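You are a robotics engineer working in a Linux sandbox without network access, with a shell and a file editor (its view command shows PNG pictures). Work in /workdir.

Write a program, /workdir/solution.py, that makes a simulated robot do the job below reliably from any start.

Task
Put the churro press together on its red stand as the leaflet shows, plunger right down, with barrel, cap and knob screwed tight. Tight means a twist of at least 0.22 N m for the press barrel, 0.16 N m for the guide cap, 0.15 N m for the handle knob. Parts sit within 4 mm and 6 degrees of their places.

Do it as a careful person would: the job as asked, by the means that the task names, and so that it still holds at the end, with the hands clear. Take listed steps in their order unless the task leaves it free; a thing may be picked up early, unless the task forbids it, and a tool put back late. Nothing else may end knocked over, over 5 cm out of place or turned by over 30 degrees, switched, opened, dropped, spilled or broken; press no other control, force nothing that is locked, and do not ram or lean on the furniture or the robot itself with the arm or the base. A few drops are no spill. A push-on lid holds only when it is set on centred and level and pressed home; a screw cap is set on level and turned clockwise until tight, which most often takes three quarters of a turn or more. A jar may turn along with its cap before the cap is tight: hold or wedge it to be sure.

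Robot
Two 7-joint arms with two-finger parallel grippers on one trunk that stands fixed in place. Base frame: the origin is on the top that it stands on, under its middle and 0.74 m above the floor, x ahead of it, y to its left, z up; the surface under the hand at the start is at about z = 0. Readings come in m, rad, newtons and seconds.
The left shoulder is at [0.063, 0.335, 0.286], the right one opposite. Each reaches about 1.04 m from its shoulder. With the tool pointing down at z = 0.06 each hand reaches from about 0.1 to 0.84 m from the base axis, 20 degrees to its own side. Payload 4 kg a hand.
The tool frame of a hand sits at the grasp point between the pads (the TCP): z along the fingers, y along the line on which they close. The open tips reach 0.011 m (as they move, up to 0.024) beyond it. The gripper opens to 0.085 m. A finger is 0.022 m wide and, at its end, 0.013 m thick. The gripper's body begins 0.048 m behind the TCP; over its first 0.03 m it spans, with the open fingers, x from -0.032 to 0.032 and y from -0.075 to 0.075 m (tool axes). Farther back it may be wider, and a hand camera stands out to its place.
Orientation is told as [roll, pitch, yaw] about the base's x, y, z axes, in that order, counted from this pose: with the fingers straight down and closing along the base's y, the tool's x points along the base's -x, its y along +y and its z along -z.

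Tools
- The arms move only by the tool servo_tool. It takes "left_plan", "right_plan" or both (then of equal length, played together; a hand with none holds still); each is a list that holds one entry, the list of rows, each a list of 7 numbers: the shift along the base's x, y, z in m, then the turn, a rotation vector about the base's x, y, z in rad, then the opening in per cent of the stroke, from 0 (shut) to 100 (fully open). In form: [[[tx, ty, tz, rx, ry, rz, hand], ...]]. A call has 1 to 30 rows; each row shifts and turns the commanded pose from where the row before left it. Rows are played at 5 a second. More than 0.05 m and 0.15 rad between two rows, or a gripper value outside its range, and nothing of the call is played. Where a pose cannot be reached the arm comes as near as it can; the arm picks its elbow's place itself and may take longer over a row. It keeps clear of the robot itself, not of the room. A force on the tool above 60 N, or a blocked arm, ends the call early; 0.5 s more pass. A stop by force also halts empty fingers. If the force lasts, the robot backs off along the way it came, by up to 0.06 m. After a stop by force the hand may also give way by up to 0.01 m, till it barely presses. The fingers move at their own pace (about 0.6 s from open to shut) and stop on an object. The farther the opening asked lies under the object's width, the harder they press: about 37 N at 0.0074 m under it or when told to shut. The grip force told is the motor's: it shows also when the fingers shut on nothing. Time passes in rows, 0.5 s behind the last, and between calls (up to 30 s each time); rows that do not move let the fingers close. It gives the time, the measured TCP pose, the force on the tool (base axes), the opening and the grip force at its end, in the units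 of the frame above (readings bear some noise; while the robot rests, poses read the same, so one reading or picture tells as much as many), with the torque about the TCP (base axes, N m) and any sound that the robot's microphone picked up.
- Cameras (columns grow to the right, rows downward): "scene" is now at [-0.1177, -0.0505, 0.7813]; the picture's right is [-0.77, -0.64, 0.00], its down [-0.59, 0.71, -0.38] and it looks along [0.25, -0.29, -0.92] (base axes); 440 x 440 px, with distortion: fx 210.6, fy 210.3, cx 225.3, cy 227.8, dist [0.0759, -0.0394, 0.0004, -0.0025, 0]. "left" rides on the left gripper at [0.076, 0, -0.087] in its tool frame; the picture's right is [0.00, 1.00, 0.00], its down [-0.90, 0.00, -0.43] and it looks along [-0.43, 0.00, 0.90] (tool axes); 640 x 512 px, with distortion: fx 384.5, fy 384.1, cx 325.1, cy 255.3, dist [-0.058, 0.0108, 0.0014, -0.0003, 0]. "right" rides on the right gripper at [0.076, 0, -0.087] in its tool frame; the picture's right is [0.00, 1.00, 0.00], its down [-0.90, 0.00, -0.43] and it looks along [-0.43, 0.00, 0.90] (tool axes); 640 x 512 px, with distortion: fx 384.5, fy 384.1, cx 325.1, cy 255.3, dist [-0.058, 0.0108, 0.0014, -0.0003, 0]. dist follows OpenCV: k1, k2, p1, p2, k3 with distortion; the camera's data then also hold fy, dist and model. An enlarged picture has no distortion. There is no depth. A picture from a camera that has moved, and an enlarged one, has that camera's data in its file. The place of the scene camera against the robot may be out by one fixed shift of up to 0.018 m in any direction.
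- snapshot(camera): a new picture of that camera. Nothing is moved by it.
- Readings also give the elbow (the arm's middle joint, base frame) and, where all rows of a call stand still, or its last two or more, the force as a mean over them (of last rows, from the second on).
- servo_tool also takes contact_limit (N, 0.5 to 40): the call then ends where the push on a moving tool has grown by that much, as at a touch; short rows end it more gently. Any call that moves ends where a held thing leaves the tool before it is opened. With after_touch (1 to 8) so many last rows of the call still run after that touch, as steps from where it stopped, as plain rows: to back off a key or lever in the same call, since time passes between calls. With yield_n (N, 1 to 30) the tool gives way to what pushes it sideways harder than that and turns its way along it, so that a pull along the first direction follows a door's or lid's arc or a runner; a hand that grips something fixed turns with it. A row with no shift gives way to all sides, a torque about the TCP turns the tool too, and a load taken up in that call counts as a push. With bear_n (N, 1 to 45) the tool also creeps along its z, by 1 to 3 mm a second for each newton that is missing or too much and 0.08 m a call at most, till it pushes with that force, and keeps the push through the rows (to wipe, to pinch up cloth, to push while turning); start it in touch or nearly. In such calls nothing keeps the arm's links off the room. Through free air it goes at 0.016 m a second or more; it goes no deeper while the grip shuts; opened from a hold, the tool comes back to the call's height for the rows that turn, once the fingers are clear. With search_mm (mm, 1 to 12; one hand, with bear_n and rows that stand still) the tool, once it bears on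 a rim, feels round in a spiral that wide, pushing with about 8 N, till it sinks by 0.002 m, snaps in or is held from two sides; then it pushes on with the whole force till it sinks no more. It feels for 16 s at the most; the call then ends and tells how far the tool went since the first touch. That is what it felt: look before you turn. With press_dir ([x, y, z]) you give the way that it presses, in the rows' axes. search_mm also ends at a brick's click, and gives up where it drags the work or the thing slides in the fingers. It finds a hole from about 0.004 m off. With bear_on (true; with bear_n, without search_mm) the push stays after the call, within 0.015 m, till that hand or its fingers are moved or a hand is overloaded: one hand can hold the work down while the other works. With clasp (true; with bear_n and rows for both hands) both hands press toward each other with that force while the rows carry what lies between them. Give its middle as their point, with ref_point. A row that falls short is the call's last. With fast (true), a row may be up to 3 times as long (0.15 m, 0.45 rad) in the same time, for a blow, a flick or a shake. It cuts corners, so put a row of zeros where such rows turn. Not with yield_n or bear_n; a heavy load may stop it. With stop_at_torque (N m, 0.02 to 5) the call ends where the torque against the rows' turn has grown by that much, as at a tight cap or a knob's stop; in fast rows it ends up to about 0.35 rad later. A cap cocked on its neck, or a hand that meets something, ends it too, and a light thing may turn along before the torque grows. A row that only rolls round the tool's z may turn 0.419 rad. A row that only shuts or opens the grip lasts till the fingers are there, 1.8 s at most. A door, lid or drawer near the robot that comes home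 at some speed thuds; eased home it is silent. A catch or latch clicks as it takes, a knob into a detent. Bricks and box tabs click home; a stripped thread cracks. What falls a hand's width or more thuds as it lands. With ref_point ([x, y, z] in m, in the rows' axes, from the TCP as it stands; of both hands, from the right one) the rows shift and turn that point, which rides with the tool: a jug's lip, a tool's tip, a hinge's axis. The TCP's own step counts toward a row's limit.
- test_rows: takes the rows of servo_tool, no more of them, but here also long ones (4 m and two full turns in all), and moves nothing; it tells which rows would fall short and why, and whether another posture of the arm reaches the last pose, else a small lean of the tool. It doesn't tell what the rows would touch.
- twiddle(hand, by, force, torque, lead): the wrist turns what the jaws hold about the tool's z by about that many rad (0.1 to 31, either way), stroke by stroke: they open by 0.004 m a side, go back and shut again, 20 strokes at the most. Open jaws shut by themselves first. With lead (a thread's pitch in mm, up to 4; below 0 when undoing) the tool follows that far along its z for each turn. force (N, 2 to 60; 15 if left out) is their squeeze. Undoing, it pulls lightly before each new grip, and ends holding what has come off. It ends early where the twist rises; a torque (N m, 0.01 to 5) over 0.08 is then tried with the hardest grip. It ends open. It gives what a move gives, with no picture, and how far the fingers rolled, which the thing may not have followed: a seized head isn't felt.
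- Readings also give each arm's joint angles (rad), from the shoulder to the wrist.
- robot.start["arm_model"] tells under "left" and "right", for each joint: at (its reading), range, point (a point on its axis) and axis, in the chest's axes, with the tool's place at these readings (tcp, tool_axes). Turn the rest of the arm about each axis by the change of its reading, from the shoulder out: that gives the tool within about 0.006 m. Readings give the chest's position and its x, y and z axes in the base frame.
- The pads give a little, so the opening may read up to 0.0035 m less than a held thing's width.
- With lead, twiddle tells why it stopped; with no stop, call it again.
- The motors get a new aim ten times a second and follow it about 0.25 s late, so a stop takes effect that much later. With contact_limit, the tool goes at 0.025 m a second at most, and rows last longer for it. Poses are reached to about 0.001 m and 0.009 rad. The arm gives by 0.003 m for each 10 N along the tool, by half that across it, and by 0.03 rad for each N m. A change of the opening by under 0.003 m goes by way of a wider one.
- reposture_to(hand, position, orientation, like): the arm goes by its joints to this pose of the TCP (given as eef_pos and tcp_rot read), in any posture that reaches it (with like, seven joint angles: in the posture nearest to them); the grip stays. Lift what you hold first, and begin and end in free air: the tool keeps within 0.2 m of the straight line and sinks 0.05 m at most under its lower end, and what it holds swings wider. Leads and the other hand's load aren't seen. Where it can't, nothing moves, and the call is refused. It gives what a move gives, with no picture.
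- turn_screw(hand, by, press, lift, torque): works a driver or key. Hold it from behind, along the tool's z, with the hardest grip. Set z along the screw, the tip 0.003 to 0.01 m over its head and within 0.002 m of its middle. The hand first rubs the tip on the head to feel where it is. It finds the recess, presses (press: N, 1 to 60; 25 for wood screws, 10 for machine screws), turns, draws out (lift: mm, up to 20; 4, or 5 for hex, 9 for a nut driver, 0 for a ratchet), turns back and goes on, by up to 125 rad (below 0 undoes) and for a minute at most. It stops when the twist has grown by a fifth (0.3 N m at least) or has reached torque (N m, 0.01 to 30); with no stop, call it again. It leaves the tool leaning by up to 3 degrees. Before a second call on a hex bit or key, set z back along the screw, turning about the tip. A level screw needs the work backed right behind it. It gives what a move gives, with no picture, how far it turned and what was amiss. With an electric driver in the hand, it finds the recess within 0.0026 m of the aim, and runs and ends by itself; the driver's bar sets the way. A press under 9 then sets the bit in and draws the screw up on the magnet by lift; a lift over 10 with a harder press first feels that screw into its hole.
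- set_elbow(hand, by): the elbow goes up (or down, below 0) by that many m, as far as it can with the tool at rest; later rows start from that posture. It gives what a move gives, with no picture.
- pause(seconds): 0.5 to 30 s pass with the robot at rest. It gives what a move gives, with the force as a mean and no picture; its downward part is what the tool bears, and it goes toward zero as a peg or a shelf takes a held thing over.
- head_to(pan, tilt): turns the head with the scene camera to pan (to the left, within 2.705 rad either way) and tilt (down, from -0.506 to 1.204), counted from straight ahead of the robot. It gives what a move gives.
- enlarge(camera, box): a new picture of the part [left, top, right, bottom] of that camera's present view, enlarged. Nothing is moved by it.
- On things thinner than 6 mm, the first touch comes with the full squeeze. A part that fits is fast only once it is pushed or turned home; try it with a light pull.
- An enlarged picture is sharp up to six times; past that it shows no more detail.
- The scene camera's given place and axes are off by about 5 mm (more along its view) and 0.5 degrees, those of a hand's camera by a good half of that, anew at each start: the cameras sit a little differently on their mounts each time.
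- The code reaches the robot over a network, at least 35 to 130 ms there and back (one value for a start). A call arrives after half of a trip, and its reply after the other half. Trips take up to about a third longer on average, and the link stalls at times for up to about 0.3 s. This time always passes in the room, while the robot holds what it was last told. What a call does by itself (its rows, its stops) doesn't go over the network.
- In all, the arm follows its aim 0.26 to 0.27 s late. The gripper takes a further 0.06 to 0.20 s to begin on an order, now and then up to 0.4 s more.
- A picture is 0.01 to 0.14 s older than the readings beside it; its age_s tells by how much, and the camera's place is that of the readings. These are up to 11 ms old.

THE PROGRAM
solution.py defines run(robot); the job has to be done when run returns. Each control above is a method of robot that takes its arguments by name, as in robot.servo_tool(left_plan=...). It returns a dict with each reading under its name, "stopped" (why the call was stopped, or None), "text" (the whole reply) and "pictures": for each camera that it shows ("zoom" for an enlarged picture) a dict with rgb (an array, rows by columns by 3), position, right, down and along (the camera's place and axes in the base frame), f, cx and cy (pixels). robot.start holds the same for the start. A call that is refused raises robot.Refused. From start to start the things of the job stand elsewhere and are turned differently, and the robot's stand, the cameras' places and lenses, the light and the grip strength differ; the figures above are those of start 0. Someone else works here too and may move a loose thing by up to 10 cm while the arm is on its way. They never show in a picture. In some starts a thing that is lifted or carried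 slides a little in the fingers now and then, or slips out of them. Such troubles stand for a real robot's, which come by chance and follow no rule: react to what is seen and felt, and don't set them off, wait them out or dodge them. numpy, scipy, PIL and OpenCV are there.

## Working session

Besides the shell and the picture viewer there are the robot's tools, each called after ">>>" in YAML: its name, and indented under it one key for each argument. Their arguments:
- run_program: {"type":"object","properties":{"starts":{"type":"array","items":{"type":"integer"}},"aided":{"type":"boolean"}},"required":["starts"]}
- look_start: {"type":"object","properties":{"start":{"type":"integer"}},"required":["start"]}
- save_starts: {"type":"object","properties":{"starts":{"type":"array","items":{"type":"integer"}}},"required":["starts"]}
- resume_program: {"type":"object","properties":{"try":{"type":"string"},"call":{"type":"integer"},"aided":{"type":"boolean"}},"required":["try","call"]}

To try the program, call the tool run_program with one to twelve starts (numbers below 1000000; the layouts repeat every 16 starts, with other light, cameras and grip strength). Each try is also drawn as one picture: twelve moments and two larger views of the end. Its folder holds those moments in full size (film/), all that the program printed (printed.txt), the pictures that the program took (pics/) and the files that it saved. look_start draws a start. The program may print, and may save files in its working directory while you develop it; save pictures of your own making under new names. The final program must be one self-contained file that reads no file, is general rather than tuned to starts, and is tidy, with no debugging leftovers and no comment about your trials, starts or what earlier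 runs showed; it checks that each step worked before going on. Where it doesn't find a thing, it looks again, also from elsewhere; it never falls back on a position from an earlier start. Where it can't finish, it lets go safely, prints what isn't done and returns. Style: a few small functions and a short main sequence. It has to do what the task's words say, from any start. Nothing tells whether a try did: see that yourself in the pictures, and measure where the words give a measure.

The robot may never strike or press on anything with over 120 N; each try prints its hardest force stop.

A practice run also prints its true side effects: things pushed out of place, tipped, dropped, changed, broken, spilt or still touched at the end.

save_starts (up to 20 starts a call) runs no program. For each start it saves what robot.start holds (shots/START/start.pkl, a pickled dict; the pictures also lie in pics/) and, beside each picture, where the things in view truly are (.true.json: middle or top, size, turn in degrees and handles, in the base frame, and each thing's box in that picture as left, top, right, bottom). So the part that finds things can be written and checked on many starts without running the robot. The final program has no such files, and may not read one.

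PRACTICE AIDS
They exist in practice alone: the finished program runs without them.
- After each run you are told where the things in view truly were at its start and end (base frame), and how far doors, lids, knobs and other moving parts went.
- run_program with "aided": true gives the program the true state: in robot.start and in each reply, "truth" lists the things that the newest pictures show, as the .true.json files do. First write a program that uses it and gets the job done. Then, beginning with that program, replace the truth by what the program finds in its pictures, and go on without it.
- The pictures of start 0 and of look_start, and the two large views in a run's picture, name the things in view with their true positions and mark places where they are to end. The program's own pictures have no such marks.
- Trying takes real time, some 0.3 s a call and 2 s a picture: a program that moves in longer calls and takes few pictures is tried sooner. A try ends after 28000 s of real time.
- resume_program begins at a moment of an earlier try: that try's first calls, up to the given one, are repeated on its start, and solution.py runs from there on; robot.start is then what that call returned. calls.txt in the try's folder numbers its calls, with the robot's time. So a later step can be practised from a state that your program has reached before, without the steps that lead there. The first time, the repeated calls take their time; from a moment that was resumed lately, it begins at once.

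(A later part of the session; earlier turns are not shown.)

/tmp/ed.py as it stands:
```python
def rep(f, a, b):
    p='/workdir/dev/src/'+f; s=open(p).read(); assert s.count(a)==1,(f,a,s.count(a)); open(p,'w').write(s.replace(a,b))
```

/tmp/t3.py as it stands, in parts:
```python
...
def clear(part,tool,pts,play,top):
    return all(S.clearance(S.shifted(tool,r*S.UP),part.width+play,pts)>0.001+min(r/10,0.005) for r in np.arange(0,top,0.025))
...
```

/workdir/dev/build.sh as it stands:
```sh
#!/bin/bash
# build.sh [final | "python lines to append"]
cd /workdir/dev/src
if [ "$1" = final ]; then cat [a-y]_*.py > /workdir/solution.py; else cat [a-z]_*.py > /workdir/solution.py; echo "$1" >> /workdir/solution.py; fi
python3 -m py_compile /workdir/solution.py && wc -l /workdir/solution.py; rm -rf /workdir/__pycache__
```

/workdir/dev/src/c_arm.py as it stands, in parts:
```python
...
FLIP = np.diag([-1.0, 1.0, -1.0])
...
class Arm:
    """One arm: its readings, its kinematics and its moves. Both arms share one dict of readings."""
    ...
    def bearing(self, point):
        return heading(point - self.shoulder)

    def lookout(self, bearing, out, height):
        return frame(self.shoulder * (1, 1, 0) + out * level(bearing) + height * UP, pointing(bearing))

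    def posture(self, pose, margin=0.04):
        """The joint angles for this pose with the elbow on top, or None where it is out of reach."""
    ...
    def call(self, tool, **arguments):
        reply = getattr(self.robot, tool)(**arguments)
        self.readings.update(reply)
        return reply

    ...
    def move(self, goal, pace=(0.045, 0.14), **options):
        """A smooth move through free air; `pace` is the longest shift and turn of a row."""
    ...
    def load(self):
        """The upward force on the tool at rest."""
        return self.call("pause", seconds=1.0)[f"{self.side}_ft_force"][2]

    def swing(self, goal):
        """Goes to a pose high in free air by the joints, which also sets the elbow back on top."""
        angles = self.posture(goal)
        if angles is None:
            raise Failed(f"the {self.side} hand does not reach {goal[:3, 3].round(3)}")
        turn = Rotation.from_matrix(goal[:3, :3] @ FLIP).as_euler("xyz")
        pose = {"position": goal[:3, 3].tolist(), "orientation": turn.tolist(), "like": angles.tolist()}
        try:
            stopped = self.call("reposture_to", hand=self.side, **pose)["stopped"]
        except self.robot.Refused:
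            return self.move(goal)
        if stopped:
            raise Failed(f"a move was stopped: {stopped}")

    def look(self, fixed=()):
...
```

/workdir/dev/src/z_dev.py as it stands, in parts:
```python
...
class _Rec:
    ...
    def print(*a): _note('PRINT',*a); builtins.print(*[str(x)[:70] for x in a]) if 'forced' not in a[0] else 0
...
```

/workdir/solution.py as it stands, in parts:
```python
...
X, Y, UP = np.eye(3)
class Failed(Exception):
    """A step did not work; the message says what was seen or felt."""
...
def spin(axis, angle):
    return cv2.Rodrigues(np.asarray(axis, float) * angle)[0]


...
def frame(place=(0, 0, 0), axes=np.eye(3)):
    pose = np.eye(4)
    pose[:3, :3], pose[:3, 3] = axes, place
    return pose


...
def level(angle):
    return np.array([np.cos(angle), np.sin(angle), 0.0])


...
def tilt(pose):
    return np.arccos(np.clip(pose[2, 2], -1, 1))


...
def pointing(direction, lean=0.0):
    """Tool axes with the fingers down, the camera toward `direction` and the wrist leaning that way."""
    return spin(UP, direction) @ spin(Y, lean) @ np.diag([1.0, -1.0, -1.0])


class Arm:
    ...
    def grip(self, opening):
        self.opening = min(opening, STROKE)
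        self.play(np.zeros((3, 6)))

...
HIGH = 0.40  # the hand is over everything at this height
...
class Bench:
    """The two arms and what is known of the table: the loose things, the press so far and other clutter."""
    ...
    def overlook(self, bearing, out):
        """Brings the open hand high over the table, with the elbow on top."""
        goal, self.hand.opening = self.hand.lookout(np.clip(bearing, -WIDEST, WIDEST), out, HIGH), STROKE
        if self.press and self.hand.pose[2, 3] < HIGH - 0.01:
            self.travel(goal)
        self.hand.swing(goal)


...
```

```bash
cd /workdir; cat dev/src/e_job.py
```

```text
# ---------------------------------------------------------------- picking up


@dataclass
class Part:
    """A part's sizes in m; its heights on the press are those of its foot over the table."""

    name: str
    width: float  # between the fingers
    grip: float  # the fingertips stay this far over its foot
    entry: float  # below this height it may touch the press
    rest: float  # it is let go at this height
    home: float  # it belongs at this height
    twist: float = 0.0  # it is tightened with this many N m
    pitch: float = 0.0
    leeway: float = 0.0025  # a touch this near to its rest means that it is in
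    spread: tuple = (-0.005, 0.003)  # the shut fingers may read this much under and over its width

    @property
    def approach(self):
        """The height at which it is brought over the press."""
        return self.entry + 0.025 + max(SLIDES.get(self.name, [0]))


NOZZLE = Part("nozzle", 0.0454, 0.037, 0.096, 0.0595, 0.057)
BARREL = Part("barrel", 0.054, 0.080, 0.106, 0.095, 0.090, 0.35, 0.002)
PLUNGER = Part("plunger", 0.012, 0.109, 0.205, 0.106, 0.106, leeway=0.06)
CAP = Part("cap", 0.038, 0.0145, 0.271, 0.202, 0.197, 0.26, 0.002)
HANDLE = Part("handle", 0.022, 0.003, 0.271, 0.244, 0.244)
KNOB = Part("knob", 0.0296, 0.010, 0.271, 0.269, 0.263, 0.24, 0.001)
PLAY = 0.018  # the open fingers are this much wider than the part
HOVER = 0.07 * UP
LEANS = np.radians([0, 8, 16, 22, 28, 34, 40, 46])


def grasp_pose(part, foot, direction, lean=0.0):
    """The tool's pose that has an upright part's axis between the pads, and the tips as low as they may go."""
    axes, aside = pointing(direction, lean), 9 * MM * np.sin(lean) * np.cos(lean)
    height = part.grip + 6 * MM * np.cos(lean) + (11 * MM - abs(aside)) * abs(np.sin(lean))
    return frame(foot + height * UP - axes @ (aside, 0, reach_of_tips(part.width) - 6 * MM), axes)


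def over_press(bench, hold, height, direction):
    """The tool's pose that has the held part upright on the press's axis, with the camera toward `direction`."""
    tool = inverse(hold)
    return frame(bench.on_axis(height), spin(UP, direction - heading(tool[:3, 1]) - np.pi / 2)) @ tool


def setting_direction(bench, part, hold, gap):
    """The side from which the arm can lower the held part on the press with this gap round the hand, or None."""
    hand, points = bench.hand, bench.points(part.name)
    heights = np.linspace(part.rest, max(part.rest + HOVER[2], part.approach), 3)
    for turn in sorted(np.arange(-2.4, 2.5, 0.4), key=lambda turn: abs(turn - 0.8 * (part is HANDLE))):
        direction = hand.bearing(bench.on_axis(0)) + turn
        poses = [over_press(bench, hold, height, direction) for height in heights]
        if hand.can_follow(poses) and min(clearance(pose, part.width + PLAY, points) for pose in poses) > gap:
            return direction
    return None


def clear_above(part, tool, points):
    """Whether the open hand keeps off the points on its way straight down to this pose."""
    return all(
        clearance(shifted(tool, rise * UP), part.width + PLAY, points) > MM + min(rise / 10, 0.005)
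        for rise in np.arange(0, HIGH - tool[2, 3], 0.025)
    )


def grasps(hand, part, pose):
    """All the ways to grip a standing part that the arm reaches, each with a cost for its awkwardness."""
    front = heading(pose[:3, :3].T @ level(hand.bearing(pose[:3, 3])))
    directions = (0, np.pi) if part is HANDLE else front + np.radians(np.arange(0, 360, 15))
    for direction, lean in itertools.product(directions, LEANS):
        grasp = pose @ grasp_pose(part, np.zeros(3), direction, lean)
        angles = hand.posture(grasp)
        if angles is not None and abs(angles[6]) < 2.4 and hand.can_follow([shifted(grasp, HOVER)]):
            yield 0.008 * (lean + lean**2) + 0.002 * angles[6] ** 2, grasp


def choose_grasp(bench, part):
    """The grasp with the most room round it, of those in which the arm can also set the part on the press, or None."""
    pose, points, press = bench.loose[part.name], bench.points(part.name), bench.points("arm base", *bench.loose)
    best, choice = -1, None
    for cost, grasp in sorted(grasps(bench.hand, part, pose), key=lambda option: option[0]):
        if tilt(pose) > 0.3 or best > 0.021 - cost:
            break
        poses = [shifted(grasp, share * HOVER) for share in (0, 0.5, 1)]
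        room, soft = (min(clearance(p, part.width + PLAY, near) for p in poses) for near in (points, bench.clutter))
        merit = min(room, 0.015) + 0.4 * np.clip(soft, -0.01, 0.015) - cost
        if room > MM and merit > best and differs(grasp, bench.blocked) and clear_above(part, grasp, press):
            if setting_direction(bench, part, inverse(grasp) @ pose, MM) is not None:
                best, choice = merit, grasp
    return choice


def check_grip(bench, part):
    if not part.spread[0] < bench.hand.width - part.width < part.spread[1]:
        raise Failed(f"the fingers are {bench.hand.width / MM:.0f} mm apart, so the {part.name} is not held properly")


def measure_hold(bench, part):
    """Measures how the part sits in the fingers now."""
    check_grip(bench, part)
    view = bench.look()
    axes, pose = view.tool[:3, :3], view.tool @ bench.held[1]
    swing = np.cross(axes.T, pose[:3, 3] - view.tool[:3, 3]).T
    slack = np.block([[axes, swing], [np.zeros((3, 3)), axes]]) * (0.002, 0.0005, 0.002, 0.01, 0.05, 0.01)
    fits = [fit(part.name, pose, [view], slack, (5, 4, 3, 2, 2))]
    angles = (0,) if fits[0][1][0] > 0.55 else (0, -0.13, 0.13, -0.28, 0.28, -0.5, 0.5)
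    for angle, guess in itertools.product(angles, slid(part.name, pose)):
        swung = turned(guess, spin(axes[:, 1], angle), view.tool[:3, 3])
        fits.append(fit(part.name, swung, [view], slack, (36, 12, 6, 5, 4, 3, 2, 2)))
    found, support = max(fits, key=lambda item: item[1][0] - 0.2 * np.linalg.norm(turn_between(pose, item[0])))
    if support[0] > SURE:
        bench.held = part.name, inverse(view.tool) @ found


def grab(bench, part, grasp):
    """Checks from just above that the part is still there, then goes down and shuts the fingers on it."""
    hand, name = bench.hand, part.name
    pose, sure = judged(name, bench.loose[name], [bench.look()])
    if sure < SURE and tilt(pose) < 0.3:
        raise Failed(f"the {name} is no longer where it was seen")
    if sure < SURE / 2:  # the slanted hand may hide a lying part, which has just been measured from all sides
        pose = bench.loose[name]
    grasp, bench.last_rest = pose @ inverse(bench.loose[name]) @ grasp, pose
    hand.move(shifted(grasp, HOVER * 0.9))
    if hand.feel(grasp[:3, 3] - hand.pose[:3, 3], 4, 5 * MM):
        bench.blocked.append(grasp)
        raise Failed(f"the hand touched something on its way down to the {name}")
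    hand.centre(grasp)
    hand.grip(0)
    check_grip(bench, part)
    hold = inverse(hand.pose) @ pose
    bench.held = name, shifted(hold, -Y * placed(hold, part.grip * UP)[1])
    del bench.loose[name]


def lift(bench):
    """Lifts the held part, first drawing it aside by touch where the press or an arm's base is in its way."""
    hand, (name, hold) = bench.hand, bench.held

    def room(aside, points):
        tools = [shifted(hand.pose, aside + rise * UP) for rise in np.arange(0.02, 0.11, 0.01)]
        gaps = [distance(SHAPES[name], tool @ hold, points).min() for tool in tools]
        return min(*gaps, clearance(tools[0], hand.width, points) + 0.003)

    if room(0, bench.points(*bench.loose)) < 0.002:
        asides = [0.025 * level(angle) for angle in np.radians(range(0, 360, 30))]
        reached = [aside for aside in asides if hand.can_follow([shifted(hand.pose, aside + HOVER)])]
        points = np.vstack([bench.points(), bench.clutter])
        hand.feel(max(reached, key=lambda aside: room(aside, points), default=0) + 0.008 * UP, 6)
    hand.move(shifted(hand.pose, HOVER), (0.02, 0.1))


def pick(bench, part, grasp):
    bench.hand.opening = part.width + PLAY
    bench.travel(shifted(grasp, HOVER))
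    grab(bench, part, grasp)
    measure_hold(bench, part)
    lift(bench)


def let_go(bench, part):
    """Opens the fingers and lifts the hand clear."""
    hand = bench.hand
    hand.grip(hand.opening or max(hand.width, part.width) + PLAY)
    bench.held = None
    hand.move(shifted(hand.pose, np.clip(HIGH - hand.pose[2, 3], 0, HOVER[2]) * UP), (0.02, 0.1))


def put_down(bench, part, pose):
    """Lowers the held part by touch into this pose on the table and lets go."""
    hand, goal = bench.hand, pose @ inverse(bench.held[1])
    bench.travel(shifted(goal, HOVER))
    hand.feel(goal[:3, 3] - hand.pose[:3, 3] - 0.006 * UP, 4, 2 * MM)
    bench.last_rest = pose
    let_go(bench, part)


@contextlib.contextmanager
def recovering(bench, part):
    """Reports trouble and frees the hand for a new attempt: a part still held goes back to where it last rested."""
    try:
        yield
    except Failed as trouble:
        print(f"{part.name}: {trouble}")
        free_hand(bench, part)


def free_hand(bench, part):
    bench.hand.load()
    if bench.held and bench.hand.width > 0.003:
        put_down(bench, part, bench.last_rest)
    else:
        let_go(bench, part)


# ---------------------------------------------------------------- standing a fallen part up

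# For a fallen part: its width between the fingers, the points (mm) to hold it at, and the tilts to let it go in.
TURNING = {
    "nozzle": (0.0528, [(0, 0, 34), (0, 0, 30)], (0, 63, 75, 104)),
    "barrel": (0.054, [(0, 0, z) for z in (90, 25, 57, 105, 10)], (0, 90)),
    "plunger": (0.012, [(0, 0, z) for z in (85, 65, 105, 45, 125, 28, 145)], (0, 97)),
    "cap": (0.0628, [(0, 0, 10), (0, 0, 14)], (0, 20, 40, 55, 65, 90)),
    "handle": (0.022, [(0, 0, 12), (40, 0, 12), (-40, 0, 12)], (0,)),
    "knob": (0.0296, [(0, 0, 19), (0, 0, 15)], (0, 67, 80, 90)),
}
SLANTS = np.radians(np.arange(-65, 66, 5))
ROLLS = np.radians([0, 12, -12, 24, -24, 36, -36])  # the hand may also come from the side of a lying part


def underside(part, axes):
    """How far the hand, open or shut on the part, reaches down from its grasp point, with 2 mm to spare."""
    corners = [solid.corners for width in (part.width, part.width + PLAY) for solid in hand_shape(width)]
    return 2 * MM - (np.vstack(corners) @ axes[2]).min()


def turning_grasps(part, pose, tipped):
    """Grasps on the part, each with the tool's slant at which the part is then tipped that much; gentlest first."""
    found, lying, turn = [], 0.3 < tilt(pose) < np.pi - 0.3, tilt(pose) - tipped
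    along, tips = heading(pose[:3, 2 if lying else 0]), reach_of_tips(part.width)
    asides = np.radians(np.arange(0, 360, 180 if lying and turn else 30))
    for aside, slant, swing, roll in itertools.product(asides, SLANTS, {turn, -turn}, ROLLS if lying else [0]):
        axes, end = spin(pose[:3, 2], roll) @ pointing(along + aside, slant), slant + swing
        if abs(end) < 1.25 and abs(tilt(pointing(0, end) @ axes.T @ pose[:3, :3]) - tipped) < 0.1:
            cost = max(abs(slant), abs(end)) + 2 * abs(roll) + (lying or part.name == "handle") * 2 * abs(np.sin(aside))
            low = underside(part, axes)
            for rank, point in enumerate(placed(pose, MM * np.array(TURNING[part.name][1]))):
                most = min(0.016, tips + (point[2] - low) / max(-axes[2, 2], 0.01))
                for past in {most, 0.005} if most > 0.005 else ():  # how far the fingertips reach past the point
                    grasp = frame(point - (tips - past) * axes[:, 2], axes)
                    found.append((cost + 0.1 * rank + 100 * (most - past), grasp, end))
    return [option[1:] for option in sorted(found, key=lambda option: option[0])]


def free_from_above(bench, part, tool, points):
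    reached = bench.hand.can_follow([raised(tool, share) for share in (0, 0.2, 0.5, 1)])
    return reached and differs(tool, bench.blocked) and clear_above(part, tool, points)


def free_place(bench, part, attitude, hold):
    """A free spot for the part in this attitude, where the hand can let go of it and, if it lies, take it again."""
    hand, points = bench.hand, np.vstack([bench.points(part.name), bench.clutter])
    onward = turning_grasps(part, attitude, 0)[:6] if tilt(attitude) > 0.3 else []
    room = np.array([np.linalg.norm((points - spot)[:, :2], axis=1).min() for spot in bench.spots])
    merit = np.minimum(room, 0.09) - 0.3 * np.abs(np.linalg.norm((bench.spots - hand.shoulder)[:, :2], axis=1) - 0.36)
    spots = [bench.spots[i] for i in np.argsort(-merit) if room[i] > 0.05]
    turns = np.radians([90, -90, 60, -60, 120, -120, 30, -30, 150, -150, 0, 180])
    for spot, turn in itertools.product(spots, turns):
        move = frame(spot, spin(UP, hand.bearing(spot) + turn))
        goal = move @ attitude
        if (
            abs(hand.bearing(spot)) < WIDEST
            and free_from_above(bench, part, goal @ inverse(hold), points)
            and distance(SHAPES[part.name], goal, points).min() > ROOM
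            and (not onward or any(free_from_above(bench, part, move @ grasp, points) for grasp, _ in onward))
        ):
            return goal
    return None


def plan_turn(bench, part):
    """A grasp on the part, and the most upright pose on a free spot into which that grasp can bring it."""
    pose, tilts = bench.loose[part.name], np.radians(TURNING[part.name][2])
    obstacles = np.vstack([bench.points(), bench.clutter]), bench.points()
    for points, tipped in itertools.product(obstacles, (*tilts, tilt(pose))):
        for grasp, end in turning_grasps(part, pose, tipped):
            hold = inverse(grasp) @ pose
            attitude = laid(part.name, pointing(0, end) @ hold[:3, :3])
            last = attitude @ inverse(hold)
            if last[2, 3] > underside(part, last[:3, :3]) - MM and free_from_above(bench, part, grasp, points):
                shuts = clearance(grasp, part.width, bench.points(part.name)) > MM
                goal = free_place(bench, part, attitude, hold) if shuts else None
                if goal is not None:
                    return grasp, goal
    raise Failed(f"there is no room to grip the {part.name}")


def stand_up(bench, part):
    """Brings a part that cannot go on the press as it lies to a free spot, as upright as one grasp allows."""
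    width, points, _ = TURNING[part.name]
    part = replace(part, width=width, grip=points[0][2] * MM, spread=(0.003 - width, 0.01))
    grasp, goal = plan_turn(bench, part)
    bench.hand.opening = part.width + PLAY
    bench.hoist(shifted(grasp, HOVER))
    grab(bench, part, grasp)
    lift(bench)
    bench.hoist(shifted(goal @ inverse(bench.held[1]), HOVER))
    put_down(bench, part, goal)


def turn_over(bench, part):
    """Lifts the barrel off the press onto a free spot, then lays it down with its foot known to be the other end."""
    bench.loose[part.name] = frame(bench.on_axis(part.home))
    stand_up(bench, part)
    bench.loose[part.name] = bench.last_rest @ END_FOR_END
    stand_up(bench, part)


# ---------------------------------------------------------------- setting on


def foot_height(bench):
    return (bench.hand.pose @ bench.held[1])[2, 3]


def lower(bench, part):
    """Lowers the held part till it touches; returns whether it is down in its place."""
    bench.hand.feel((part.rest - 0.003 - foot_height(bench)) * UP, 4)
    check_grip(bench, part)
    if foot_height(bench) > part.rest + part.leeway:
        measure_hold(bench, part)
    return foot_height(bench) < part.rest + part.leeway


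def feel_for_hole(bench):
    bench.hand.play(np.zeros((3, 6)), bear_n=6, search_mm=4, press_dir=[0, 0, -1])
    bench.hand.play([np.r_[1.5 * MM * UP, 0, 0, 0]])


def turn_pushing(bench, turns):
    """Turns the held part about its axis under a light push, so that it sinks where the square or thread lines up."""
    hand = bench.hand
    pivot = (hand.pose @ bench.held[1])[:3, 3] - hand.pose[:3, 3]
    hand.play([np.r_[0, 0, 0, turn * UP] for turn in turns], bear_n=4, press_dir=[0, 0, -1], ref_point=pivot.tolist())
    hand.play([np.r_[1.5 * MM * UP, 0, 0, 0]])


def caught(bench, free_load):
    """Starts the knob on its thread; if it has taken, a small lift brings the plunger and the handle along."""
    turn_pushing(bench, [0.08] * 5 + [-0.08] * 5)
    bench.hand.play([np.r_[1.5 * MM * UP, 0, 0, 0]] * 2)
    heavier = bench.hand.load() < free_load - 0.7
    return lower(bench, KNOB) and heavier


def set_on(bench, part):
    """Carries the held part over the press and lowers it into its place by touch."""
    hand = bench.hand
    for _ in range(3):
        directions = (setting_direction(bench, part, bench.held[1], gap) for gap in (MM, -1.5 * MM))
        direction = next((direction for direction in directions if direction is not None), None)
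        if direction is None:
            raise Failed(f"the {part.name} sits too crooked in the fingers")
        bench.travel(over_press(bench, bench.held[1], part.approach, direction))
        measure_hold(bench, part)
        hand.move(over_press(bench, bench.held[1], part.approach, direction), (0.01, 0.05))
        goal, free_load = over_press(bench, bench.held[1], part.entry + 0.005, direction), hand.load()
        if not hand.feel(goal[:3, 3] - hand.pose[:3, 3], 4, 3 * MM):
            hand.centre(goal, bench.held[1][:3, 3])
        for attempt in range(4):
            if lower(bench, part) and (part is not KNOB or caught(bench, free_load)):
                return
            if part is HANDLE and attempt % 2 == 0 and foot_height(bench) < part.entry - 0.005:
                turn_pushing(bench, [0.055 if attempt else -0.055] * 30)
            elif attempt < 3:
                feel_for_hole(bench)
        short = foot_height(bench) - part.rest
        hand.move(shifted(hand.pose, (part.approach - foot_height(bench)) * UP), (0.01, 0.05))
    raise Failed(f"the {part.name} does not go into its place; it stops {short / MM:.0f} mm over it")


def clear_of_post(bench):
    """Turns the seated handle away from where the other hand is going to block it."""
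    hand, bearing = bench.hand, bench.hand.bearing(bench.on_axis(0))
    wanted = bearing + wrap(heading(bench.stand[:3, 0]) - 0.6 - bearing, np.pi)
    turn = wrap(wanted - heading(hand.pose[:3, 0]))
    hand.play([np.r_[MM * UP, 0, 0, 0]])
    hand.move(turned(hand.pose, spin(UP, turn), bench.on_axis(0)), (0.01, 0.08))
    lower(bench, HANDLE)


def seen_in_place(bench, part, height, direction=0.0):
    """Looks at the press from above, then from the sides; returns whether the part sits level on it at this height."""
    hand, name = bench.hand, part.name
    pose, slack = frame(bench.on_axis(height), spin(UP, direction)), np.diag([0.0005, 0.0005, 0.003, 0.02, 0.02, 0.1])
    hand.opening = STROKE
    for turn in (0, -1.2, 1.2):
        bench.press[name] = pose
        bench.travel(shifted(grasp_pose(part, pose[:3, 3], hand.bearing(pose[:3, 3]) + turn), HOVER))
        del bench.press[name]
        found, support = fit(name, pose, [bench.look()], slack, (8, 6, 4, 3, 2, 2))
        level_and_down = np.linalg.norm((found - pose)[:3, 3]) < 0.003 and tilt(found) < np.radians(4)
        if level_and_down and support[0] > (0.2 if part is PLUNGER else 0.4):
            bench.press[name] = found
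            return True
    return False


def put_in(bench, part):
    """Picks a part up and sets it on the press, starting afresh where it has moved, slips or will not go in."""
    name, direction = part.name, 0.0
    for attempt in range(10):
        with recovering(bench, part):
            if attempt > 1 or name not in bench.loose or not seen_again(bench, name):
                search(bench, part)
            grasp = choose_grasp(bench, part)
            if grasp is None:
                stand_up(bench, part)
                continue
            pick(bench, part, grasp)
            set_on(bench, part)
            if part is HANDLE:
                clear_of_post(bench)
            direction = heading((bench.hand.pose @ bench.held[1])[:3, 0])
            let_go(bench, part)
        if name not in bench.loose and seen_in_place(bench, part, part.rest if part.twist else part.home, direction):
            return
    raise Failed(f"the {name} could not be put in")


# ---------------------------------------------------------------- screwing


def screw(bench, part):
    """Turns a part down stroke by stroke; returns True when it is tight and False where it only spins."""
    hand, bearing, rolled = bench.hand, bench.hand.bearing(bench.on_axis(0)), 0.0
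    needed = 2 * np.pi * (part.rest - part.home) / part.pitch
    hand.opening = part.width + 0.012
    hand.move(shifted(grasp_pose(part, bench.on_axis(part.rest), bearing + 1.3), HOVER))
    while rolled < needed + 16:
        height = max(part.rest - part.pitch * rolled / (2 * np.pi), part.home)
        grasp = grasp_pose(part, bench.on_axis(height), bearing + 1.3)
        hand.move(grasp, (0.02, 0.35), fast=True)
        hand.centre(grasp)
        reply = hand.call("twiddle", hand=hand.side, by=2.6, force=22, torque=part.twist, lead=part.pitch / MM)
        rolled += reply["fingers rolled"]
        if reply["stopped"]:
            break
    let_go(bench, part)
    if reply["stopped"] and ("torque asked" not in reply["stopped"] or rolled < 0.6 * needed):
        raise Failed(f"the {part.name} jammed after {rolled:.0f} rad: {reply['stopped']}")
    return bool(reply["stopped"])


def block_handle(bench):
    """Sets the other hand's shut fingers in the way of the handle, where the leaflet has it end."""
    helper = bench.helper
    end = bench.stand[:3, 1] * np.sign(bench.stand[:3, 1] @ (helper.shoulder - bench.on_axis(0)))
    ahead = np.cross(end, UP)
    along = unit(-0.82 * end - 0.57 * ahead - 0.17 * UP)
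    across = unit(np.cross(along, UP))
    tip = bench.on_axis(HANDLE.home + 0.01) + 0.0445 * end + 0.021 * ahead
    post = frame(tip - reach_of_tips(0) * along, np.c_[np.cross(across, along), across, along])
    helper.grip(0)
    helper.swing(shifted(post, -0.22 * along))
    bench.way_back = [shifted(post, -0.22 * along)]
    helper.move(shifted(post, -0.04 * along))
    if helper.feel(post[:3, 3] - helper.pose[:3, 3], 5, 4 * MM):
        raise Failed("the other hand met something on its way to the handle")
    helper.centre(post)


def withdraw_helper(bench):
    while bench.way_back:
        bench.helper.move(bench.way_back.pop())


def tighten(bench, part):
    if part is KNOB:
        block_handle(bench)
    tight = screw(bench, part)
    withdraw_helper(bench)
    if tight and not seen_in_place(bench, part, part.home):
        raise Failed(f"the {part.name} is not seen screwed down")
    return tight


# ---------------------------------------------------------------- the job


def install(bench, part):
    """Puts a part in and tightens it. One that only spins is set on afresh, the barrel the other way up."""
    for _ in range(3):
        put_in(bench, part)
        if not part.twist or tighten(bench, part):
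            return
        bench.loose[part.name] = bench.press.pop(part.name)
        if part is BARREL:
            with recovering(bench, part):
                turn_over(bench, part)
    raise Failed(f"the {part.name} spins without coming tight")


def run(robot):
    bench, to_do = Bench(robot), [NOZZLE, BARREL, PLUNGER, CAP, HANDLE, KNOB]
    try:
        survey(bench)
        while to_do:
            install(bench, to_do[0])
            to_do.pop(0)
        if not seen_in_place(bench, HANDLE, HANDLE.home, heading(bench.stand[:3, 1])):
            print("not done: the handle is not seen right down and across the stand")
    except (Failed, Lost, robot.Refused) as trouble:
        print(f"not done: {', '.join(part.name for part in to_do)} ({trouble})")
        for step in (withdraw_helper, lambda bench: to_do and free_hand(bench, to_do[0])):
            with contextlib.suppress(Failed, robot.Refused):
                step(bench)
```

```bash
cd /workdir; ls; ls -d */ | head; d=$(ls -d */041_start20028 041_start20028 2>/dev/null | head -1); echo $d; ls $d | head; sed -n 360,385p $d/calls.txt | cut -c1-400; cat $d/printed.txt | tail -20; cat dev/src/z_dev.py; tail -30 solution.py
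```

```text
dev
pics
runs
shots
solution.py
start0
dev/
pics/
runs/
shots/
start0/
runs/041_start20028
calls.txt
film
film.png
pics
printed.txt
solution.py
360 769.1 s servo_tool
361 773.2 s reposture_to
362 776.1 s servo_tool
363 776.9 s servo_tool
364 777.0 s snapshot
365 778.0 s servo_tool
366 781.2 s servo_tool
367 782.1 s servo_tool
368 782.9 s servo_tool
369 783.8 s servo_tool
370 784.6 s servo_tool
371 786.2 s servo_tool
372 788.1 s servo_tool
373 792.7 s servo_tool
374 799.9 s servo_tool
375 801.1 s servo_tool
376 802.7 s pause
377 804.5 s servo_tool
378 805.4 s servo_tool
379 806.8 s servo_tool
380 807.9 s servo_tool
381 808.9 s servo_tool
382 810.6 s pause
383 811.8 s servo_tool
384 812.9 s servo_tool
nozzle: a move was stopped: stopped in row 13 (right hand): the held thing left the tool; the commanded pose is now the measured one
nozzle: a move was stopped: stopped in row 12 (right hand): the held thing left the tool; the commanded pose is now the measured one
nozzle: a move was stopped: stopped in row 6 (right hand): the held thing left the tool; the commanded pose is now the measured one
nozzle: the right hand does not reach [ 0.163 -0.789  0.4  ]
nozzle: the fingers are 0 mm apart, so the nozzle is not held properly
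nozzle: a move was stopped: stopped in row 3 (right hand): the held thing left the tool; the commanded pose is now the measured one
not done: nozzle, barrel, plunger, cap, handle, knob (the right hand does not reach [ 0.158 -0.55   0.185])


# ---- development only
import pickle as _pk, time as _tm, traceback as _tb
_LOG, _NOTES = [], []
_NAMES={'star nozzle':'nozzle','press barrel':'barrel','plunger':'plunger','guide cap':'cap','cross handle':'handle','handle knob':'knob','nozzle rest':'rest'}
class _Rec:
    def __init__(s, robot): s.r=robot; s.start=robot.start; s.Refused=robot.Refused; s.last=robot.start
    def __getattr__(s, name):
        def f(**k):
            if name=='servo_tool' and _DROP and _B[0].held and _DROP.get(_B[0].held[0],-1)>=0 and 'right_plan' in k and 'bear_n' not in k:
                rows=k['right_plan'][0]; n=_B[0].held[0]
                for i,row in enumerate(rows):
                    _DROP[n]-=np.linalg.norm(row[:3])
                    if _DROP[n]<0:
                        w=min(100,(_B[0].hand.width+0.006)/0.085*100)
                        k['right_plan']=[rows[:max(i-1,0)]+[x[:6]+[w] for x in rows[max(i-1,0):i+2]]+[[0]*6+[w]]*2]; k.pop('contact_limit',0)
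                        if TOPPLE:
                            a=np.cross(UP,_B[0].hand.pose[:3,0]); a=unit(a)*0.12*np.sign(np.sin(_DROP[n]*1e6)); k['right_plan']=[rows[:i+1]+[[0,0,0,*a,0]]*6+[[0]*6+[0]]*2+[[0]*6+[min(100,w+45)]]*6+[[0,0,0.01,*-a,min(100,w+45)]]*6]
                        s.r.servo_tool(**k); r=dict(s.r.servo_tool(right_plan=[[[0,0,0,0,0,0,0]]*4])); r['stopped']='forced drop'
                        _LOG.append((name,k,r)); s.last=r; _note('DROP',n,r['right_eef_pos'],r['right_width']); return r
            try: r=getattr(s.r,name)(**k)
            except s.r.Refused as e: _note('REFUSED',name,str(e)[:200]); raise
            _LOG.append((name,k,dict(r))); s.last=r
            extra=[l[:170] for l in r['text'].split('\n') if not l.startswith(('left_','right_','chest','head','time_s','right joints','left joints','truth','stops so','fingers rolled','strokes','stopped:')) and name!='snapshot']
            if extra or name=='pause' or name=='twiddle' or 'contact_limit' in k or 'bear_n' in k:
                h='left' if 'left_plan' in k else 'right'
                _note('   .',name,{a:b for a,b in k.items() if a in('contact_limit','bear_n','search_mm')},r.get('fingers rolled',''),np.round(np.array(r[h+'_eef_pos'])*1e3,1),'F',r[h+'_ft_force'],'w',r[h+'_width'],r['stopped'] if name=='twiddle' else '',[e.replace('the force on the tool changed by as much as was asked','TOUCH').split('; the commanded')[0] for e in extra])
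            return r
        return f
def _note(*a):
    _NOTES.append(f"{len(_LOG):4d} {_R[0].last.get('time_s',0):6.1f} "+' '.join(str(x) for x in a))
def _truth(name):
    for n,k,r in _LOG[::-1]:
        if n=='snapshot':
            for t in r.get('truth',[]):
                if _NAMES.get(t['name'])==name: return {a:b for a,b in t.items() if a in('centre','foot_top_z','yaw','tilt','tipped','lean','leans')}
            return None
def _p(pose): return f"{np.round(pose[:3,3]*1e3,1)} ax {np.round(np.degrees(pose[:2,2]),1)} yaw {np.degrees(heading(pose[:3,0])):.0f}"
def _wrap(name, after):
    f=globals()[name]
    def g(*a,**k):
        r=f(*a,**k); after(r,*a,**k); return r
    globals()[name]=g
_R=[None]; _B=[None]; _FITS=[]
def _fitlog(r,name,pose,views,*a,**k): _FITS.append(r[1].round(2)[-3:].tolist())
_wrap('fit',_fitlog)
_wrap('survey',lambda r,b:(_note('stand',_p(b.stand),'mount',np.round(b.hand.camera.mount[:3,3]*1e3,1),'found',list(b.loose),'cpu',round(_tm.process_time())),_LOG.append(('mount',{},{'mount':b.hand.camera.mount,'stand':b.stand}))))
_wrap('search',lambda r,b,p:_note('search',p.name,_p(b.loose[p.name]),'tilt',round(np.degrees(tilt(b.loose[p.name]))),'mid',np.round(placed(b.loose[p.name],(SKINS[p.name].min(0)+SKINS[p.name].max(0))/2)*1e3),_truth(p.name)))
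_wrap('best_of',lambda r,name,*a:_note('find',name,round(r[1],2),(_p(r[0]),round(np.degrees(tilt(r[0])))) if r[0] is not None else None))
_wrap('choose_grasp',lambda r,b,p:_note('no direct grasp',p.name) if r is None else _note('== grasp',p.name,_p(b.loose[p.name]),'slant',round(np.degrees(np.arccos(min(1,-r[2,2])))),'lean',round(np.degrees(np.arcsin(np.clip(-r[:3,0]@b.loose[p.name][:3,2],-1,1)))),'turn',round(np.degrees(wrap(heading(r[:3,0])-b.hand.bearing(b.loose[p.name][:3,3])))),'room',round(1e3*clearance(r,p.width+PLAY,b.points(p.name))),round(1e3*clearance(r,p.width+PLAY,b.clutter))))
_wrap('plan_turn',lambda r,b,p:_note('== turn',p.name,'from tilt',round(np.degrees(tilt(b.loose[p.name]))),'slant',round(180-np.degrees(tilt(r[0]))),'to',_p(r[1]),'tilt',round(np.degrees(tilt(r[1]))),'end slant',round(180-np.degrees(tilt(r[1]@inverse(b.loose[p.name])@r[0]))),'cpu',round(_tm.process_time())))
_wrap('grab',lambda r,b,p,g:_note('grabbed',p.name,b.hand.width))
_mh=measure_hold
def measure_hold(b,p):
    before=b.held[1]; _mh(b,p); d=b.held[1]
    _LOG.append(('hold',{},{'name':p.name,'before':before,'after':d,'press':dict(b.press)}))
    g=(p.grip+0.008)*UP
    _note('hold',p.name,'moved',np.round((placed(d,g)-placed(before,g))*1e3,1),np.round(np.degrees(turn_between(before,d)),1),'sup',_FITS[-2:],'w',b.hand.width,_p(b.hand.pose@d),_truth(p.name))
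_wrap('lower',lambda r,b,p:_note('lower',p.name,r,_p(b.hand.pose@b.held[1]),'off',np.round(((b.hand.pose@b.held[1])[:2,3]-b.stand[:2,3])*1e3,1)))
_wrap('seen_in_place',lambda r,b,p,*a:(_note('placed',p.name,r,_FITS[-1],_p(b.press[p.name]) if r else '',_truth(p.name)),_LOG.append(('placed',{},{'name':p.name,'press':dict(b.press)}))))
_sc=screw
def screw(b,p):
    n=len(_LOG)
    try: return _sc(b,p)
    finally: _note('screwed',p.name,round(sum(r.get('fingers rolled',0) for _,_,r in _LOG[n:]),1))
_wrap('caught',lambda r,b,f:_note('caught',r,f))
_jd=judged
def judged(name,pose,views,*a):
    r=_jd(name,pose,views,*a)
    if name=='barrel' and tilt(r[0])>1 and r[1]>0.25:
        for v in views:
            q=placed(r[0],SKINS[name]); q=q[v.shows(q)]
            if len(q)>100: _note('tint',np.median(sample(v.tint,v.project(q)[None])[0],axis=0).round(2))
    if len(views)==1 and views[0].tool[2,3]<0.39 and r[1]>0.15: _note('close',name,round(r[1],2),_FITS[-1],'moved',np.round((r[0]-pose)[:2,3]*1e3,1),_p(r[0]),_truth(name))
    return r
SPAN=(0.05,0.2); ONRING=0; TOPPLE=False; UPTO=9; _DROP={}; DROPS=(); WRONG_END=False
_se=search
def search(b,p):
    global WRONG_END
    _se(b,p)
    if WRONG_END and p is BARREL and abs(tilt(b.loose['barrel'])-1.57)<0.3: WRONG_END=False; b.loose['barrel']=b.loose['barrel']@END_FOR_END; _note('flipped on purpose')
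_sv=survey
def survey(b):
    _B[0]=b; _sv(b); rng=np.random.default_rng(int(abs(b.hand.camera.mount[:3,3]).sum()*1e7))
    for p in (NOZZLE,BARREL,PLUNGER,CAP,HANDLE,KNOB):
        if p.name in DROPS and p.name in b.loose: _DROP[p.name]=rng.uniform(0.02,0.06) if TOPPLE else rng.uniform(*SPAN)
_tg=tighten
def tighten(b,p):
    return True if DROPS and p is KNOB else _tg(b,p)
_so=set_on
def set_on(b,p):
    global ONRING
    if ONRING and p is NOZZLE:
        ONRING-=1; rng=np.random.default_rng(int(b.hand.readings['time_s']*10)); h=b.hand; br=h.bearing(b.on_axis(0))
        up=over_press(b,b.held[1],0.16,br+rng.uniform(-1,1)); b.travel(up); c=b.on_axis(0.185)
        for _ in range(50):
            a=rng.uniform(0.9,1.25)*rng.choice([-1,1]); t=turned(up,spin(up[:3,1],a),c); low=shifted(t,np.r_[rng.uniform(-.01,.01,2),-0.048])
            if h.can_follow([up,turned(up,spin(up[:3,1],a/2),c),t,low]) and clearance(low,0.07,b.points())>0.004: break
        h.move(t); h.move(low); h.grip(0.075); h.move(shifted(low,0.08*UP)); h.move(shifted(up,0.03*UP)); h.grip(0); _note('DROP on ring',round(np.degrees(a)))
        raise Failed('forced drop')
    _so(b,p)
_in=install
def install(b,p):
    if [NOZZLE,BARREL,PLUNGER,CAP,HANDLE,KNOB].index(p)<=UPTO: _in(b,p)
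_run=run
def run(robot):
    global print
    _R[0]=_Rec(robot); import builtins
    def print(*a): _note('PRINT',*a); builtins.print(*[str(x)[:70] for x in a]) if 'forced' not in a[0] else 0
    np.set_printoptions(suppress=True)
    try: _run(_R[0])
    except Exception: print(_tb.format_exc()[-150:]); _note(_tb.format_exc())
    _note('min elbow x',min(r['right_elbow'][0] for _,_,r in _LOG if 'right_elbow' in r))
    _note('end cpu',round(_tm.process_time()))
    open('notes.txt','w').write('\n'.join(_NOTES)+'\n'); _pk.dump(_LOG,open('log.pkl','wb'))
RESUME=None  # (run, index of the part in work, index of the last part to do)
_run2=run
def run(robot):
    global survey, install
    if RESUME:
        st=_pk.load(open(f'/workdir/dev/resume_{RESUME[0]}.pkl','rb')); parts=[NOZZLE,BARREL,PLUNGER,CAP,HANDLE,KNOB]; inst=install
        class R:
            start={**st['start'],**{k:v for k,v in robot.start.items() if v is not None},'pictures':{'scene':{'along':[0,-1,0]}}}; Refused=robot.Refused
            def __getattr__(s,n): return getattr(robot,n)
        def survey(b):
            _B[0]=b; b.press={'stand':st['stand']}; b.loose,b.clutter,b.spots=st['loose'],st['clutter'],st['spots']; b.hand.camera.mount,b.hand.camera.wood=st['mount'],st['wood']
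            _LOG.append(('mount',{},{'mount':b.hand.camera.mount,'stand':b.stand}))
            for p in parts[:RESUME[1]]: b.loose.pop(p.name); b.press[p.name]=frame(b.on_axis(p.home))
            b.last_rest=b.loose.pop(parts[RESUME[1]].name); b.hand.load()
        def install(b,p):
            if RESUME[1]<=parts.index(p)<=RESUME[2]: inst(b,p)
        return _run2(R())
    _run2(robot)
            return
        bench.loose[part.name] = bench.press.pop(part.name)
        if part is BARREL:
            with recovering(bench, part):
                turn_over(bench, part)
    raise Failed(f"the {part.name} spins without coming tight")


def run(robot):
    bench, to_do = Bench(robot), [NOZZLE, BARREL, PLUNGER, CAP, HANDLE, KNOB]
    try:
        survey(bench)
        while to_do:
            install(bench, to_do[0])
            to_do.pop(0)
        if not seen_in_place(bench, HANDLE, HANDLE.home, heading(bench.stand[:3, 1])):
            print("not done: the handle is not seen right down and across the stand")
    except (Failed, Lost, robot.Refused) as trouble:
        print(f"not done: {', '.join(part.name for part in to_do)} ({trouble})")
        for step in (withdraw_helper, lambda bench: to_do and free_hand(bench, to_do[0])):
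            with contextlib.suppress(Failed, robot.Refused):
                step(bench)

import pickle as _pk
def run(robot):
    np.set_printoptions(suppress=True,precision=2,linewidth=200)
    st=_pk.load(open('/workdir/dev/resume_033_start184.pkl','rb'))['start']
    rd={**st,**{k:v for k,v in robot.start.items() if v is not None}}
    h=Arm(robot,'right',rd); h.opening=0
    print(h.pose[:3,3].round(3),rd['right_tcp_rot'],'slant',round(180-np.degrees(tilt(h.pose))),np.array(rd['right_joint angles']),h.posture(h.pose,0),rd['right_width'],[l[:200] for l in rd['text'].split('\n') if 'reach' in l or 'stopped in' in l])
```

```bash
cd /tmp; cat > e1.py <<'EOF'
from ed import rep
rep('c_arm.py', '''    def swing(self, goal):
        """Goes to a pose high in free air by the joints, which also sets the elbow back on top."""
        angles = self.posture(goal)
        if angles is None:
            raise Failed(f"the {self.side} hand does not reach {goal[:3, 3].round(3)}")
        turn = Rotation.from_matrix(goal[:3, :3] @ FLIP).as_euler("xyz")
        pose = {"position": goal[:3, 3].tolist(), "orientation": turn.tolist(), "like": angles.tolist()}
        try:
            stopped = self.call("reposture_to", hand=self.side, **pose)["stopped"]
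        except self.robot.Refused:
            return self.move(goal)
        if stopped:
            raise Failed(f"a move was stopped: {stopped}")
''', '''    def reposture(self, goal):
        """Goes to a pose by the joints, which also sets the elbow back on top; returns whether the robot agreed."""
        angles = self.posture(goal)
        if angles is None:
            raise Failed(f"the {self.side} hand does not reach {goal[:3, 3].round(3)}")
        turn = Rotation.from_matrix(goal[:3, :3] @ FLIP).as_euler("xyz")
        pose = {"position": goal[:3, 3].tolist(), "orientation": turn.tolist(), "like": angles.tolist()}
        try:
            stopped = self.call("reposture_to", hand=self.side, **pose)["stopped"]
        except self.robot.Refused:
            return False
        if stopped:
            raise Failed(f"a move was stopped: {stopped}")
        return True

    def swing(self, goal):
        """Goes to a pose high in free air: at once, or else with the hand brought upright at both ends."""
        if not self.reposture(goal):
            for end in (self.pose, goal):
                self.reposture(self.lookout(self.bearing(end[:3, 3]), 0.36, end[2, 3]))
            if not self.reposture(goal):
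                self.move(goal)
''')
EOF
python3 e1.py; cd /workdir; dev/build.sh final; cat >> solution.py <<'EOF'

import pickle as _pk
def run(robot):
    np.set_printoptions(suppress=True,precision=2,linewidth=200)
    st=_pk.load(open('/workdir/dev/resume_033_start184.pkl','rb'))['start']
    rd={**st,**{k:v for k,v in robot.start.items() if v is not None}}
    class R:
        Refused=robot.Refused
        def __getattr__(s,n):
            def f(**k):
                try: r=getattr(robot,n)(**k)
                except robot.Refused as e: print('  REFUSED',n,str(e)[:300]); raise
                print('  ',n,np.array(r['right_eef_pos']),np.array(r['right_joint angles']),r['stopped'],r['right_width']); return r
            return f
    h=Arm(R(),'right',rd); h.opening=0
    print(h.pose[:3,3].round(3),rd['right_tcp_rot'],'slant',round(180-np.degrees(tilt(h.pose))),np.array(rd['right_joint angles']),h.posture(h.pose,0),rd['right_width'])
    goal=frame(np.array([0.163,-0.789,0.4]),Rotation.from_euler('xyz',[-0.082,-0.902,-2.506]).as_matrix()@FLIP)
    print(h.posture(goal))
    h.swing(goal)
EOF
```

```text
1498 /workdir/solution.py
```

>>> resume_program:
  try: "041_start20028"
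  call: 372

```text
start 20028: the program ran to its end; ended at 800 s after 1 calls; force stops 0; side effects: none; picture: runs/047_start20028/film.png
truly, at the start (base frame, m): star nozzle middle [0.149, -0.723, 0.025], turned 166.0 degrees; plunger middle [0.008, -0.508, 0.083], turned 168.0 degrees; cross handle middle [0.331, -0.574, 0.01], turned -103.0 degrees; press barrel middle [0.026, -0.653, 0.058], turned -148.0 degrees; guide cap middle [0.266, -0.357, 0.015], turned 43.0 degrees; nozzle rest middle [0.248, -0.69, 0.017], turned 90.0 degrees; hibiscus mould middle [0.238, -0.027, 0.053], turned 90.0 degrees; pineapple mould middle [0.238, -0.079, 0.053], turned 90.0 degrees; mamey mould middle [0.238, -0.131, 0.053], turned 90.0 degrees; lime mould middle [0.238, -0.183, 0.053], turned 90.0 degrees; lime mould middle [0.158, -0.027, 0.053], turned 90.0 degrees
truly, at the end (base frame, m): plunger middle [0.008, -0.508, 0.083], turned 168.0 degrees; cross handle middle [0.331, -0.574, 0.01], turned -103.0 degrees; press barrel middle [0.026, -0.653, 0.058], turned -148.0 degrees; guide cap middle [0.266, -0.357, 0.015], turned 43.0 degrees; hopper middle [0.243, -0.99, 0.048], turned 90.0 degrees
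[ 0.08 -0.74  0.09] [-0.007, 1.133, -0.005] slant 65 [-0.91  1.03  0.05  1.62  0.8   1.42 -2.73] [-0.94  1.03  0.    1.62  0.83  1.44 -2.76] 0.0
[-0.82  0.38  0.    1.46  0.87  1.57  1.29]
   reposture_to [ 0.16 -0.79  0.4 ] [-0.81  0.38  0.02  1.46  0.87  1.56  1.29] None 0.0
```

>>> resume_program:
  try: "041_start20028"
  call: 373

```text
start 20028: the program ran to its end; ended at 803 s after 1 calls; force stops 0; side effects: none; picture: runs/048_start20028/film.png
truly, at the start (base frame, m): star nozzle middle [0.149, -0.723, 0.025], turned 166.0 degrees; plunger middle [0.008, -0.508, 0.083], turned 168.0 degrees; cross handle middle [0.331, -0.574, 0.01], turned -103.0 degrees; press barrel middle [0.026, -0.653, 0.058], turned -148.0 degrees; guide cap middle [0.266, -0.357, 0.015], turned 43.0 degrees; nozzle rest middle [0.248, -0.69, 0.017], turned 90.0 degrees; hibiscus mould middle [0.238, -0.027, 0.053], turned 90.0 degrees; pineapple mould middle [0.238, -0.079, 0.053], turned 90.0 degrees; mamey mould middle [0.238, -0.131, 0.053], turned 90.0 degrees; lime mould middle [0.238, -0.183, 0.053], turned 90.0 degrees; lime mould middle [0.158, -0.027, 0.053], turned 90.0 degrees
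truly, at the end (base frame, m): plunger middle [0.008, -0.508, 0.083], turned 168.0 degrees; cross handle middle [0.331, -0.574, 0.01], turned -103.0 degrees; press barrel middle [0.026, -0.653, 0.058], turned -148.0 degrees; guide cap middle [0.266, -0.357, 0.015], turned 43.0 degrees; hopper middle [0.243, -0.99, 0.048], turned 90.0 degrees
[ 0.08 -0.74  0.4 ] [-0.007, 1.135, -0.005] slant 65 [-0.88  0.54  0.09  1.41  0.87  1.89 -2.2 ] [-0.94  0.54  0.    1.41  0.89  1.92 -2.22] 0.0
[-0.82  0.38  0.    1.46  0.87  1.57  1.29]
   reposture_to [ 0.16 -0.79  0.4 ] [-0.83  0.38 -0.01  1.46  0.88  1.57  1.29] None 0.0
```

```bash
cd /workdir; dev/build.sh final; cat >> solution.py <<'EOF'

def run(robot):
    np.set_printoptions(suppress=True,precision=2,linewidth=200)
    log=[]
    class R:
        Refused=robot.Refused; start=robot.start
        def __getattr__(s,n):
            def f(**k):
                try: r=getattr(robot,n)(**k)
                except robot.Refused as e: log.append('REF '+str(e)[:260]); raise
                log.append(n[:3]); return r
            return f
    b=Bench(R()); h=b.hand
    b.helper.swing(b.helper.lookout(0,0.36,HIGH)); b.overlook(-1.2,0.36); h.grip(0)
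    rng=np.random.default_rng(int(abs(h.pose[0,3])*1e6)); n=0; ref=0; out=[]
    while n<80:
        br=rng.uniform(-1.75,0.2); g=frame(h.shoulder*(1,1,0)+rng.uniform(0.22,0.55)*level(br)+HIGH*UP, spin(level(rng.uniform(0,6.28)),rng.choice([0,0,0.3,0.6]))@pointing(rng.uniform(0,6.28),rng.choice([-1,1])*rng.uniform(0.6,1.2)))
        if h.posture(g) is None or tilt(g)<np.pi-1.3: continue
        n+=1; log.clear(); a0=np.array(h.readings['right_joint angles'])
        try: h.swing(g); res='ok'
        except Failed as e: res=str(e)[:60]
        dev=np.abs(np.array(h.readings['right_joint angles'])-h.posture(g)).max()
        if len(log)>1 or dev>0.5:
            ref+=1; out.append(f"{a0} {h.posture(g)} {log} {res} dev {dev:.2f}")
    open('mc.txt','w').write('\n'.join(out))
    print(n,ref,[o[-30:] for o in out])
EOF
```

```text
1498 /workdir/solution.py
```

>>> run_program:
  starts: [30000,30001]

```text
start 30000: the program ran to its end; ended at 585 s after 83 calls; force stops 0; side effects: none; picture: runs/049_start30000/film.png
truly, at the start (base frame, m): star nozzle middle [0.187, -0.552, 0.025], turned -80.0 degrees; plunger middle [0.173, -0.093, 0.083], turned -79.0 degrees; cross handle middle [0.322, -0.342, 0.01], turned 139.0 degrees; press barrel middle [0.122, -0.45, 0.058], turned 87.0 degrees; guide cap middle [0.303, -0.164, 0.015], turned 110.0 degrees; handle knob middle [0.209, -0.016, 0.015], turned -11.0 degrees; hopper middle [0.293, -0.74, 0.048], turned 90.0 degrees; lime mould middle [0.288, 0.067, 0.053], turned 90.0 degrees; mamey mould middle [0.288, 0.119, 0.053], turned 90.0 degrees; nozzle rest middle [0.298, -0.44, 0.017], turned 90.0 degrees; pineapple mould middle [0.288, 0.171, 0.053], turned 90.0 degrees; pineapple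 mould middle [0.208, 0.067, 0.053], turned 90.0 degrees; hibiscus mould middle [0.288, 0.223, 0.053], turned 90.0 degrees; hibiscus mould middle [0.208, 0.119, 0.053], turned 90.0 degrees; mould holder middle [0.248, 0.145, 0.016], turned 90.0 degrees
truly, at the end (base frame, m): star nozzle middle [0.187, -0.552, 0.025], turned -80.0 degrees; plunger middle [0.173, -0.093, 0.083], turned -79.0 degrees; cross handle middle [0.322, -0.342, 0.01], turned 139.0 degrees; press barrel middle [0.122, -0.45, 0.058], turned 87.0 degrees; guide cap middle [0.303, -0.164, 0.015], turned 110.0 degrees; handle knob middle [0.209, -0.016, 0.015], turned -11.0 degrees; hopper middle [0.293, -0.74, 0.048], turned 90.0 degrees; hibiscus mould middle [0.288, 0.223, 0.053], turned 90.0 degrees; pineapple mould middle [0.288, 0.171, 0.053], turned 90.0 degrees; lime mould middle [0.208, 0.223, 0.053], turned 90.0 degrees; mamey mould middle [0.288, 0.119, 0.053], turned 90.0 degrees; nozzle rest middle [0.298, -0.44, 0.017], turned 90.0 degrees; mamey mould middle [0.208, 0.171, 0.053], turned 90.0 degrees
80 0 []

start 30001: the program ran to its end; ended at 578 s after 83 calls; force stops 0; side effects: none; picture: runs/049_start30001/film.png
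truly, at the start (base frame, m): star nozzle middle [0.046, -0.711, 0.025], turned -167.0 degrees; plunger middle [0.01, -0.474, 0.083], turned -127.0 degrees; cross handle middle [0.202, -0.346, 0.01], turned 149.0 degrees; press barrel middle [0.15, -0.719, 0.058], turned -167.0 degrees; guide cap middle [0.316, -0.351, 0.015], turned 2.0 degrees; handle knob middle [0.285, -0.539, 0.015], turned 19.0 degrees; pineapple mould middle [0.238, -0.079, 0.053], turned 90.0 degrees; hibiscus mould middle [0.238, -0.027, 0.053], turned 90.0 degrees; mamey mould middle [0.238, -0.131, 0.053], turned 90.0 degrees; lime mould middle [0.238, -0.183, 0.053], turned 90.0 degrees; nozzle rest middle [0.248, -0.69, 0.017], turned 90.0 degrees; mould holder middle [0.198, -0.105, 0.016], turned 90.0 degrees; pineapple mould middle [0.158, -0.183, 0.053], turned 90.0 degrees
truly, at the end (base frame, m): star nozzle middle [0.046, -0.711, 0.025], turned -167.0 degrees; plunger middle [0.01, -0.474, 0.083], turned -127.0 degrees; cross handle middle [0.202, -0.346, 0.01], turned 149.0 degrees; press barrel middle [0.15, -0.719, 0.058], turned -167.0 degrees; guide cap middle [0.316, -0.351, 0.015], turned 2.0 degrees; handle knob middle [0.285, -0.539, 0.015], turned 19.0 degrees; nozzle rest middle [0.248, -0.69, 0.017], turned 90.0 degrees
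80 1 [".31  1.07] ['rep'] ok dev 0.58"]
```

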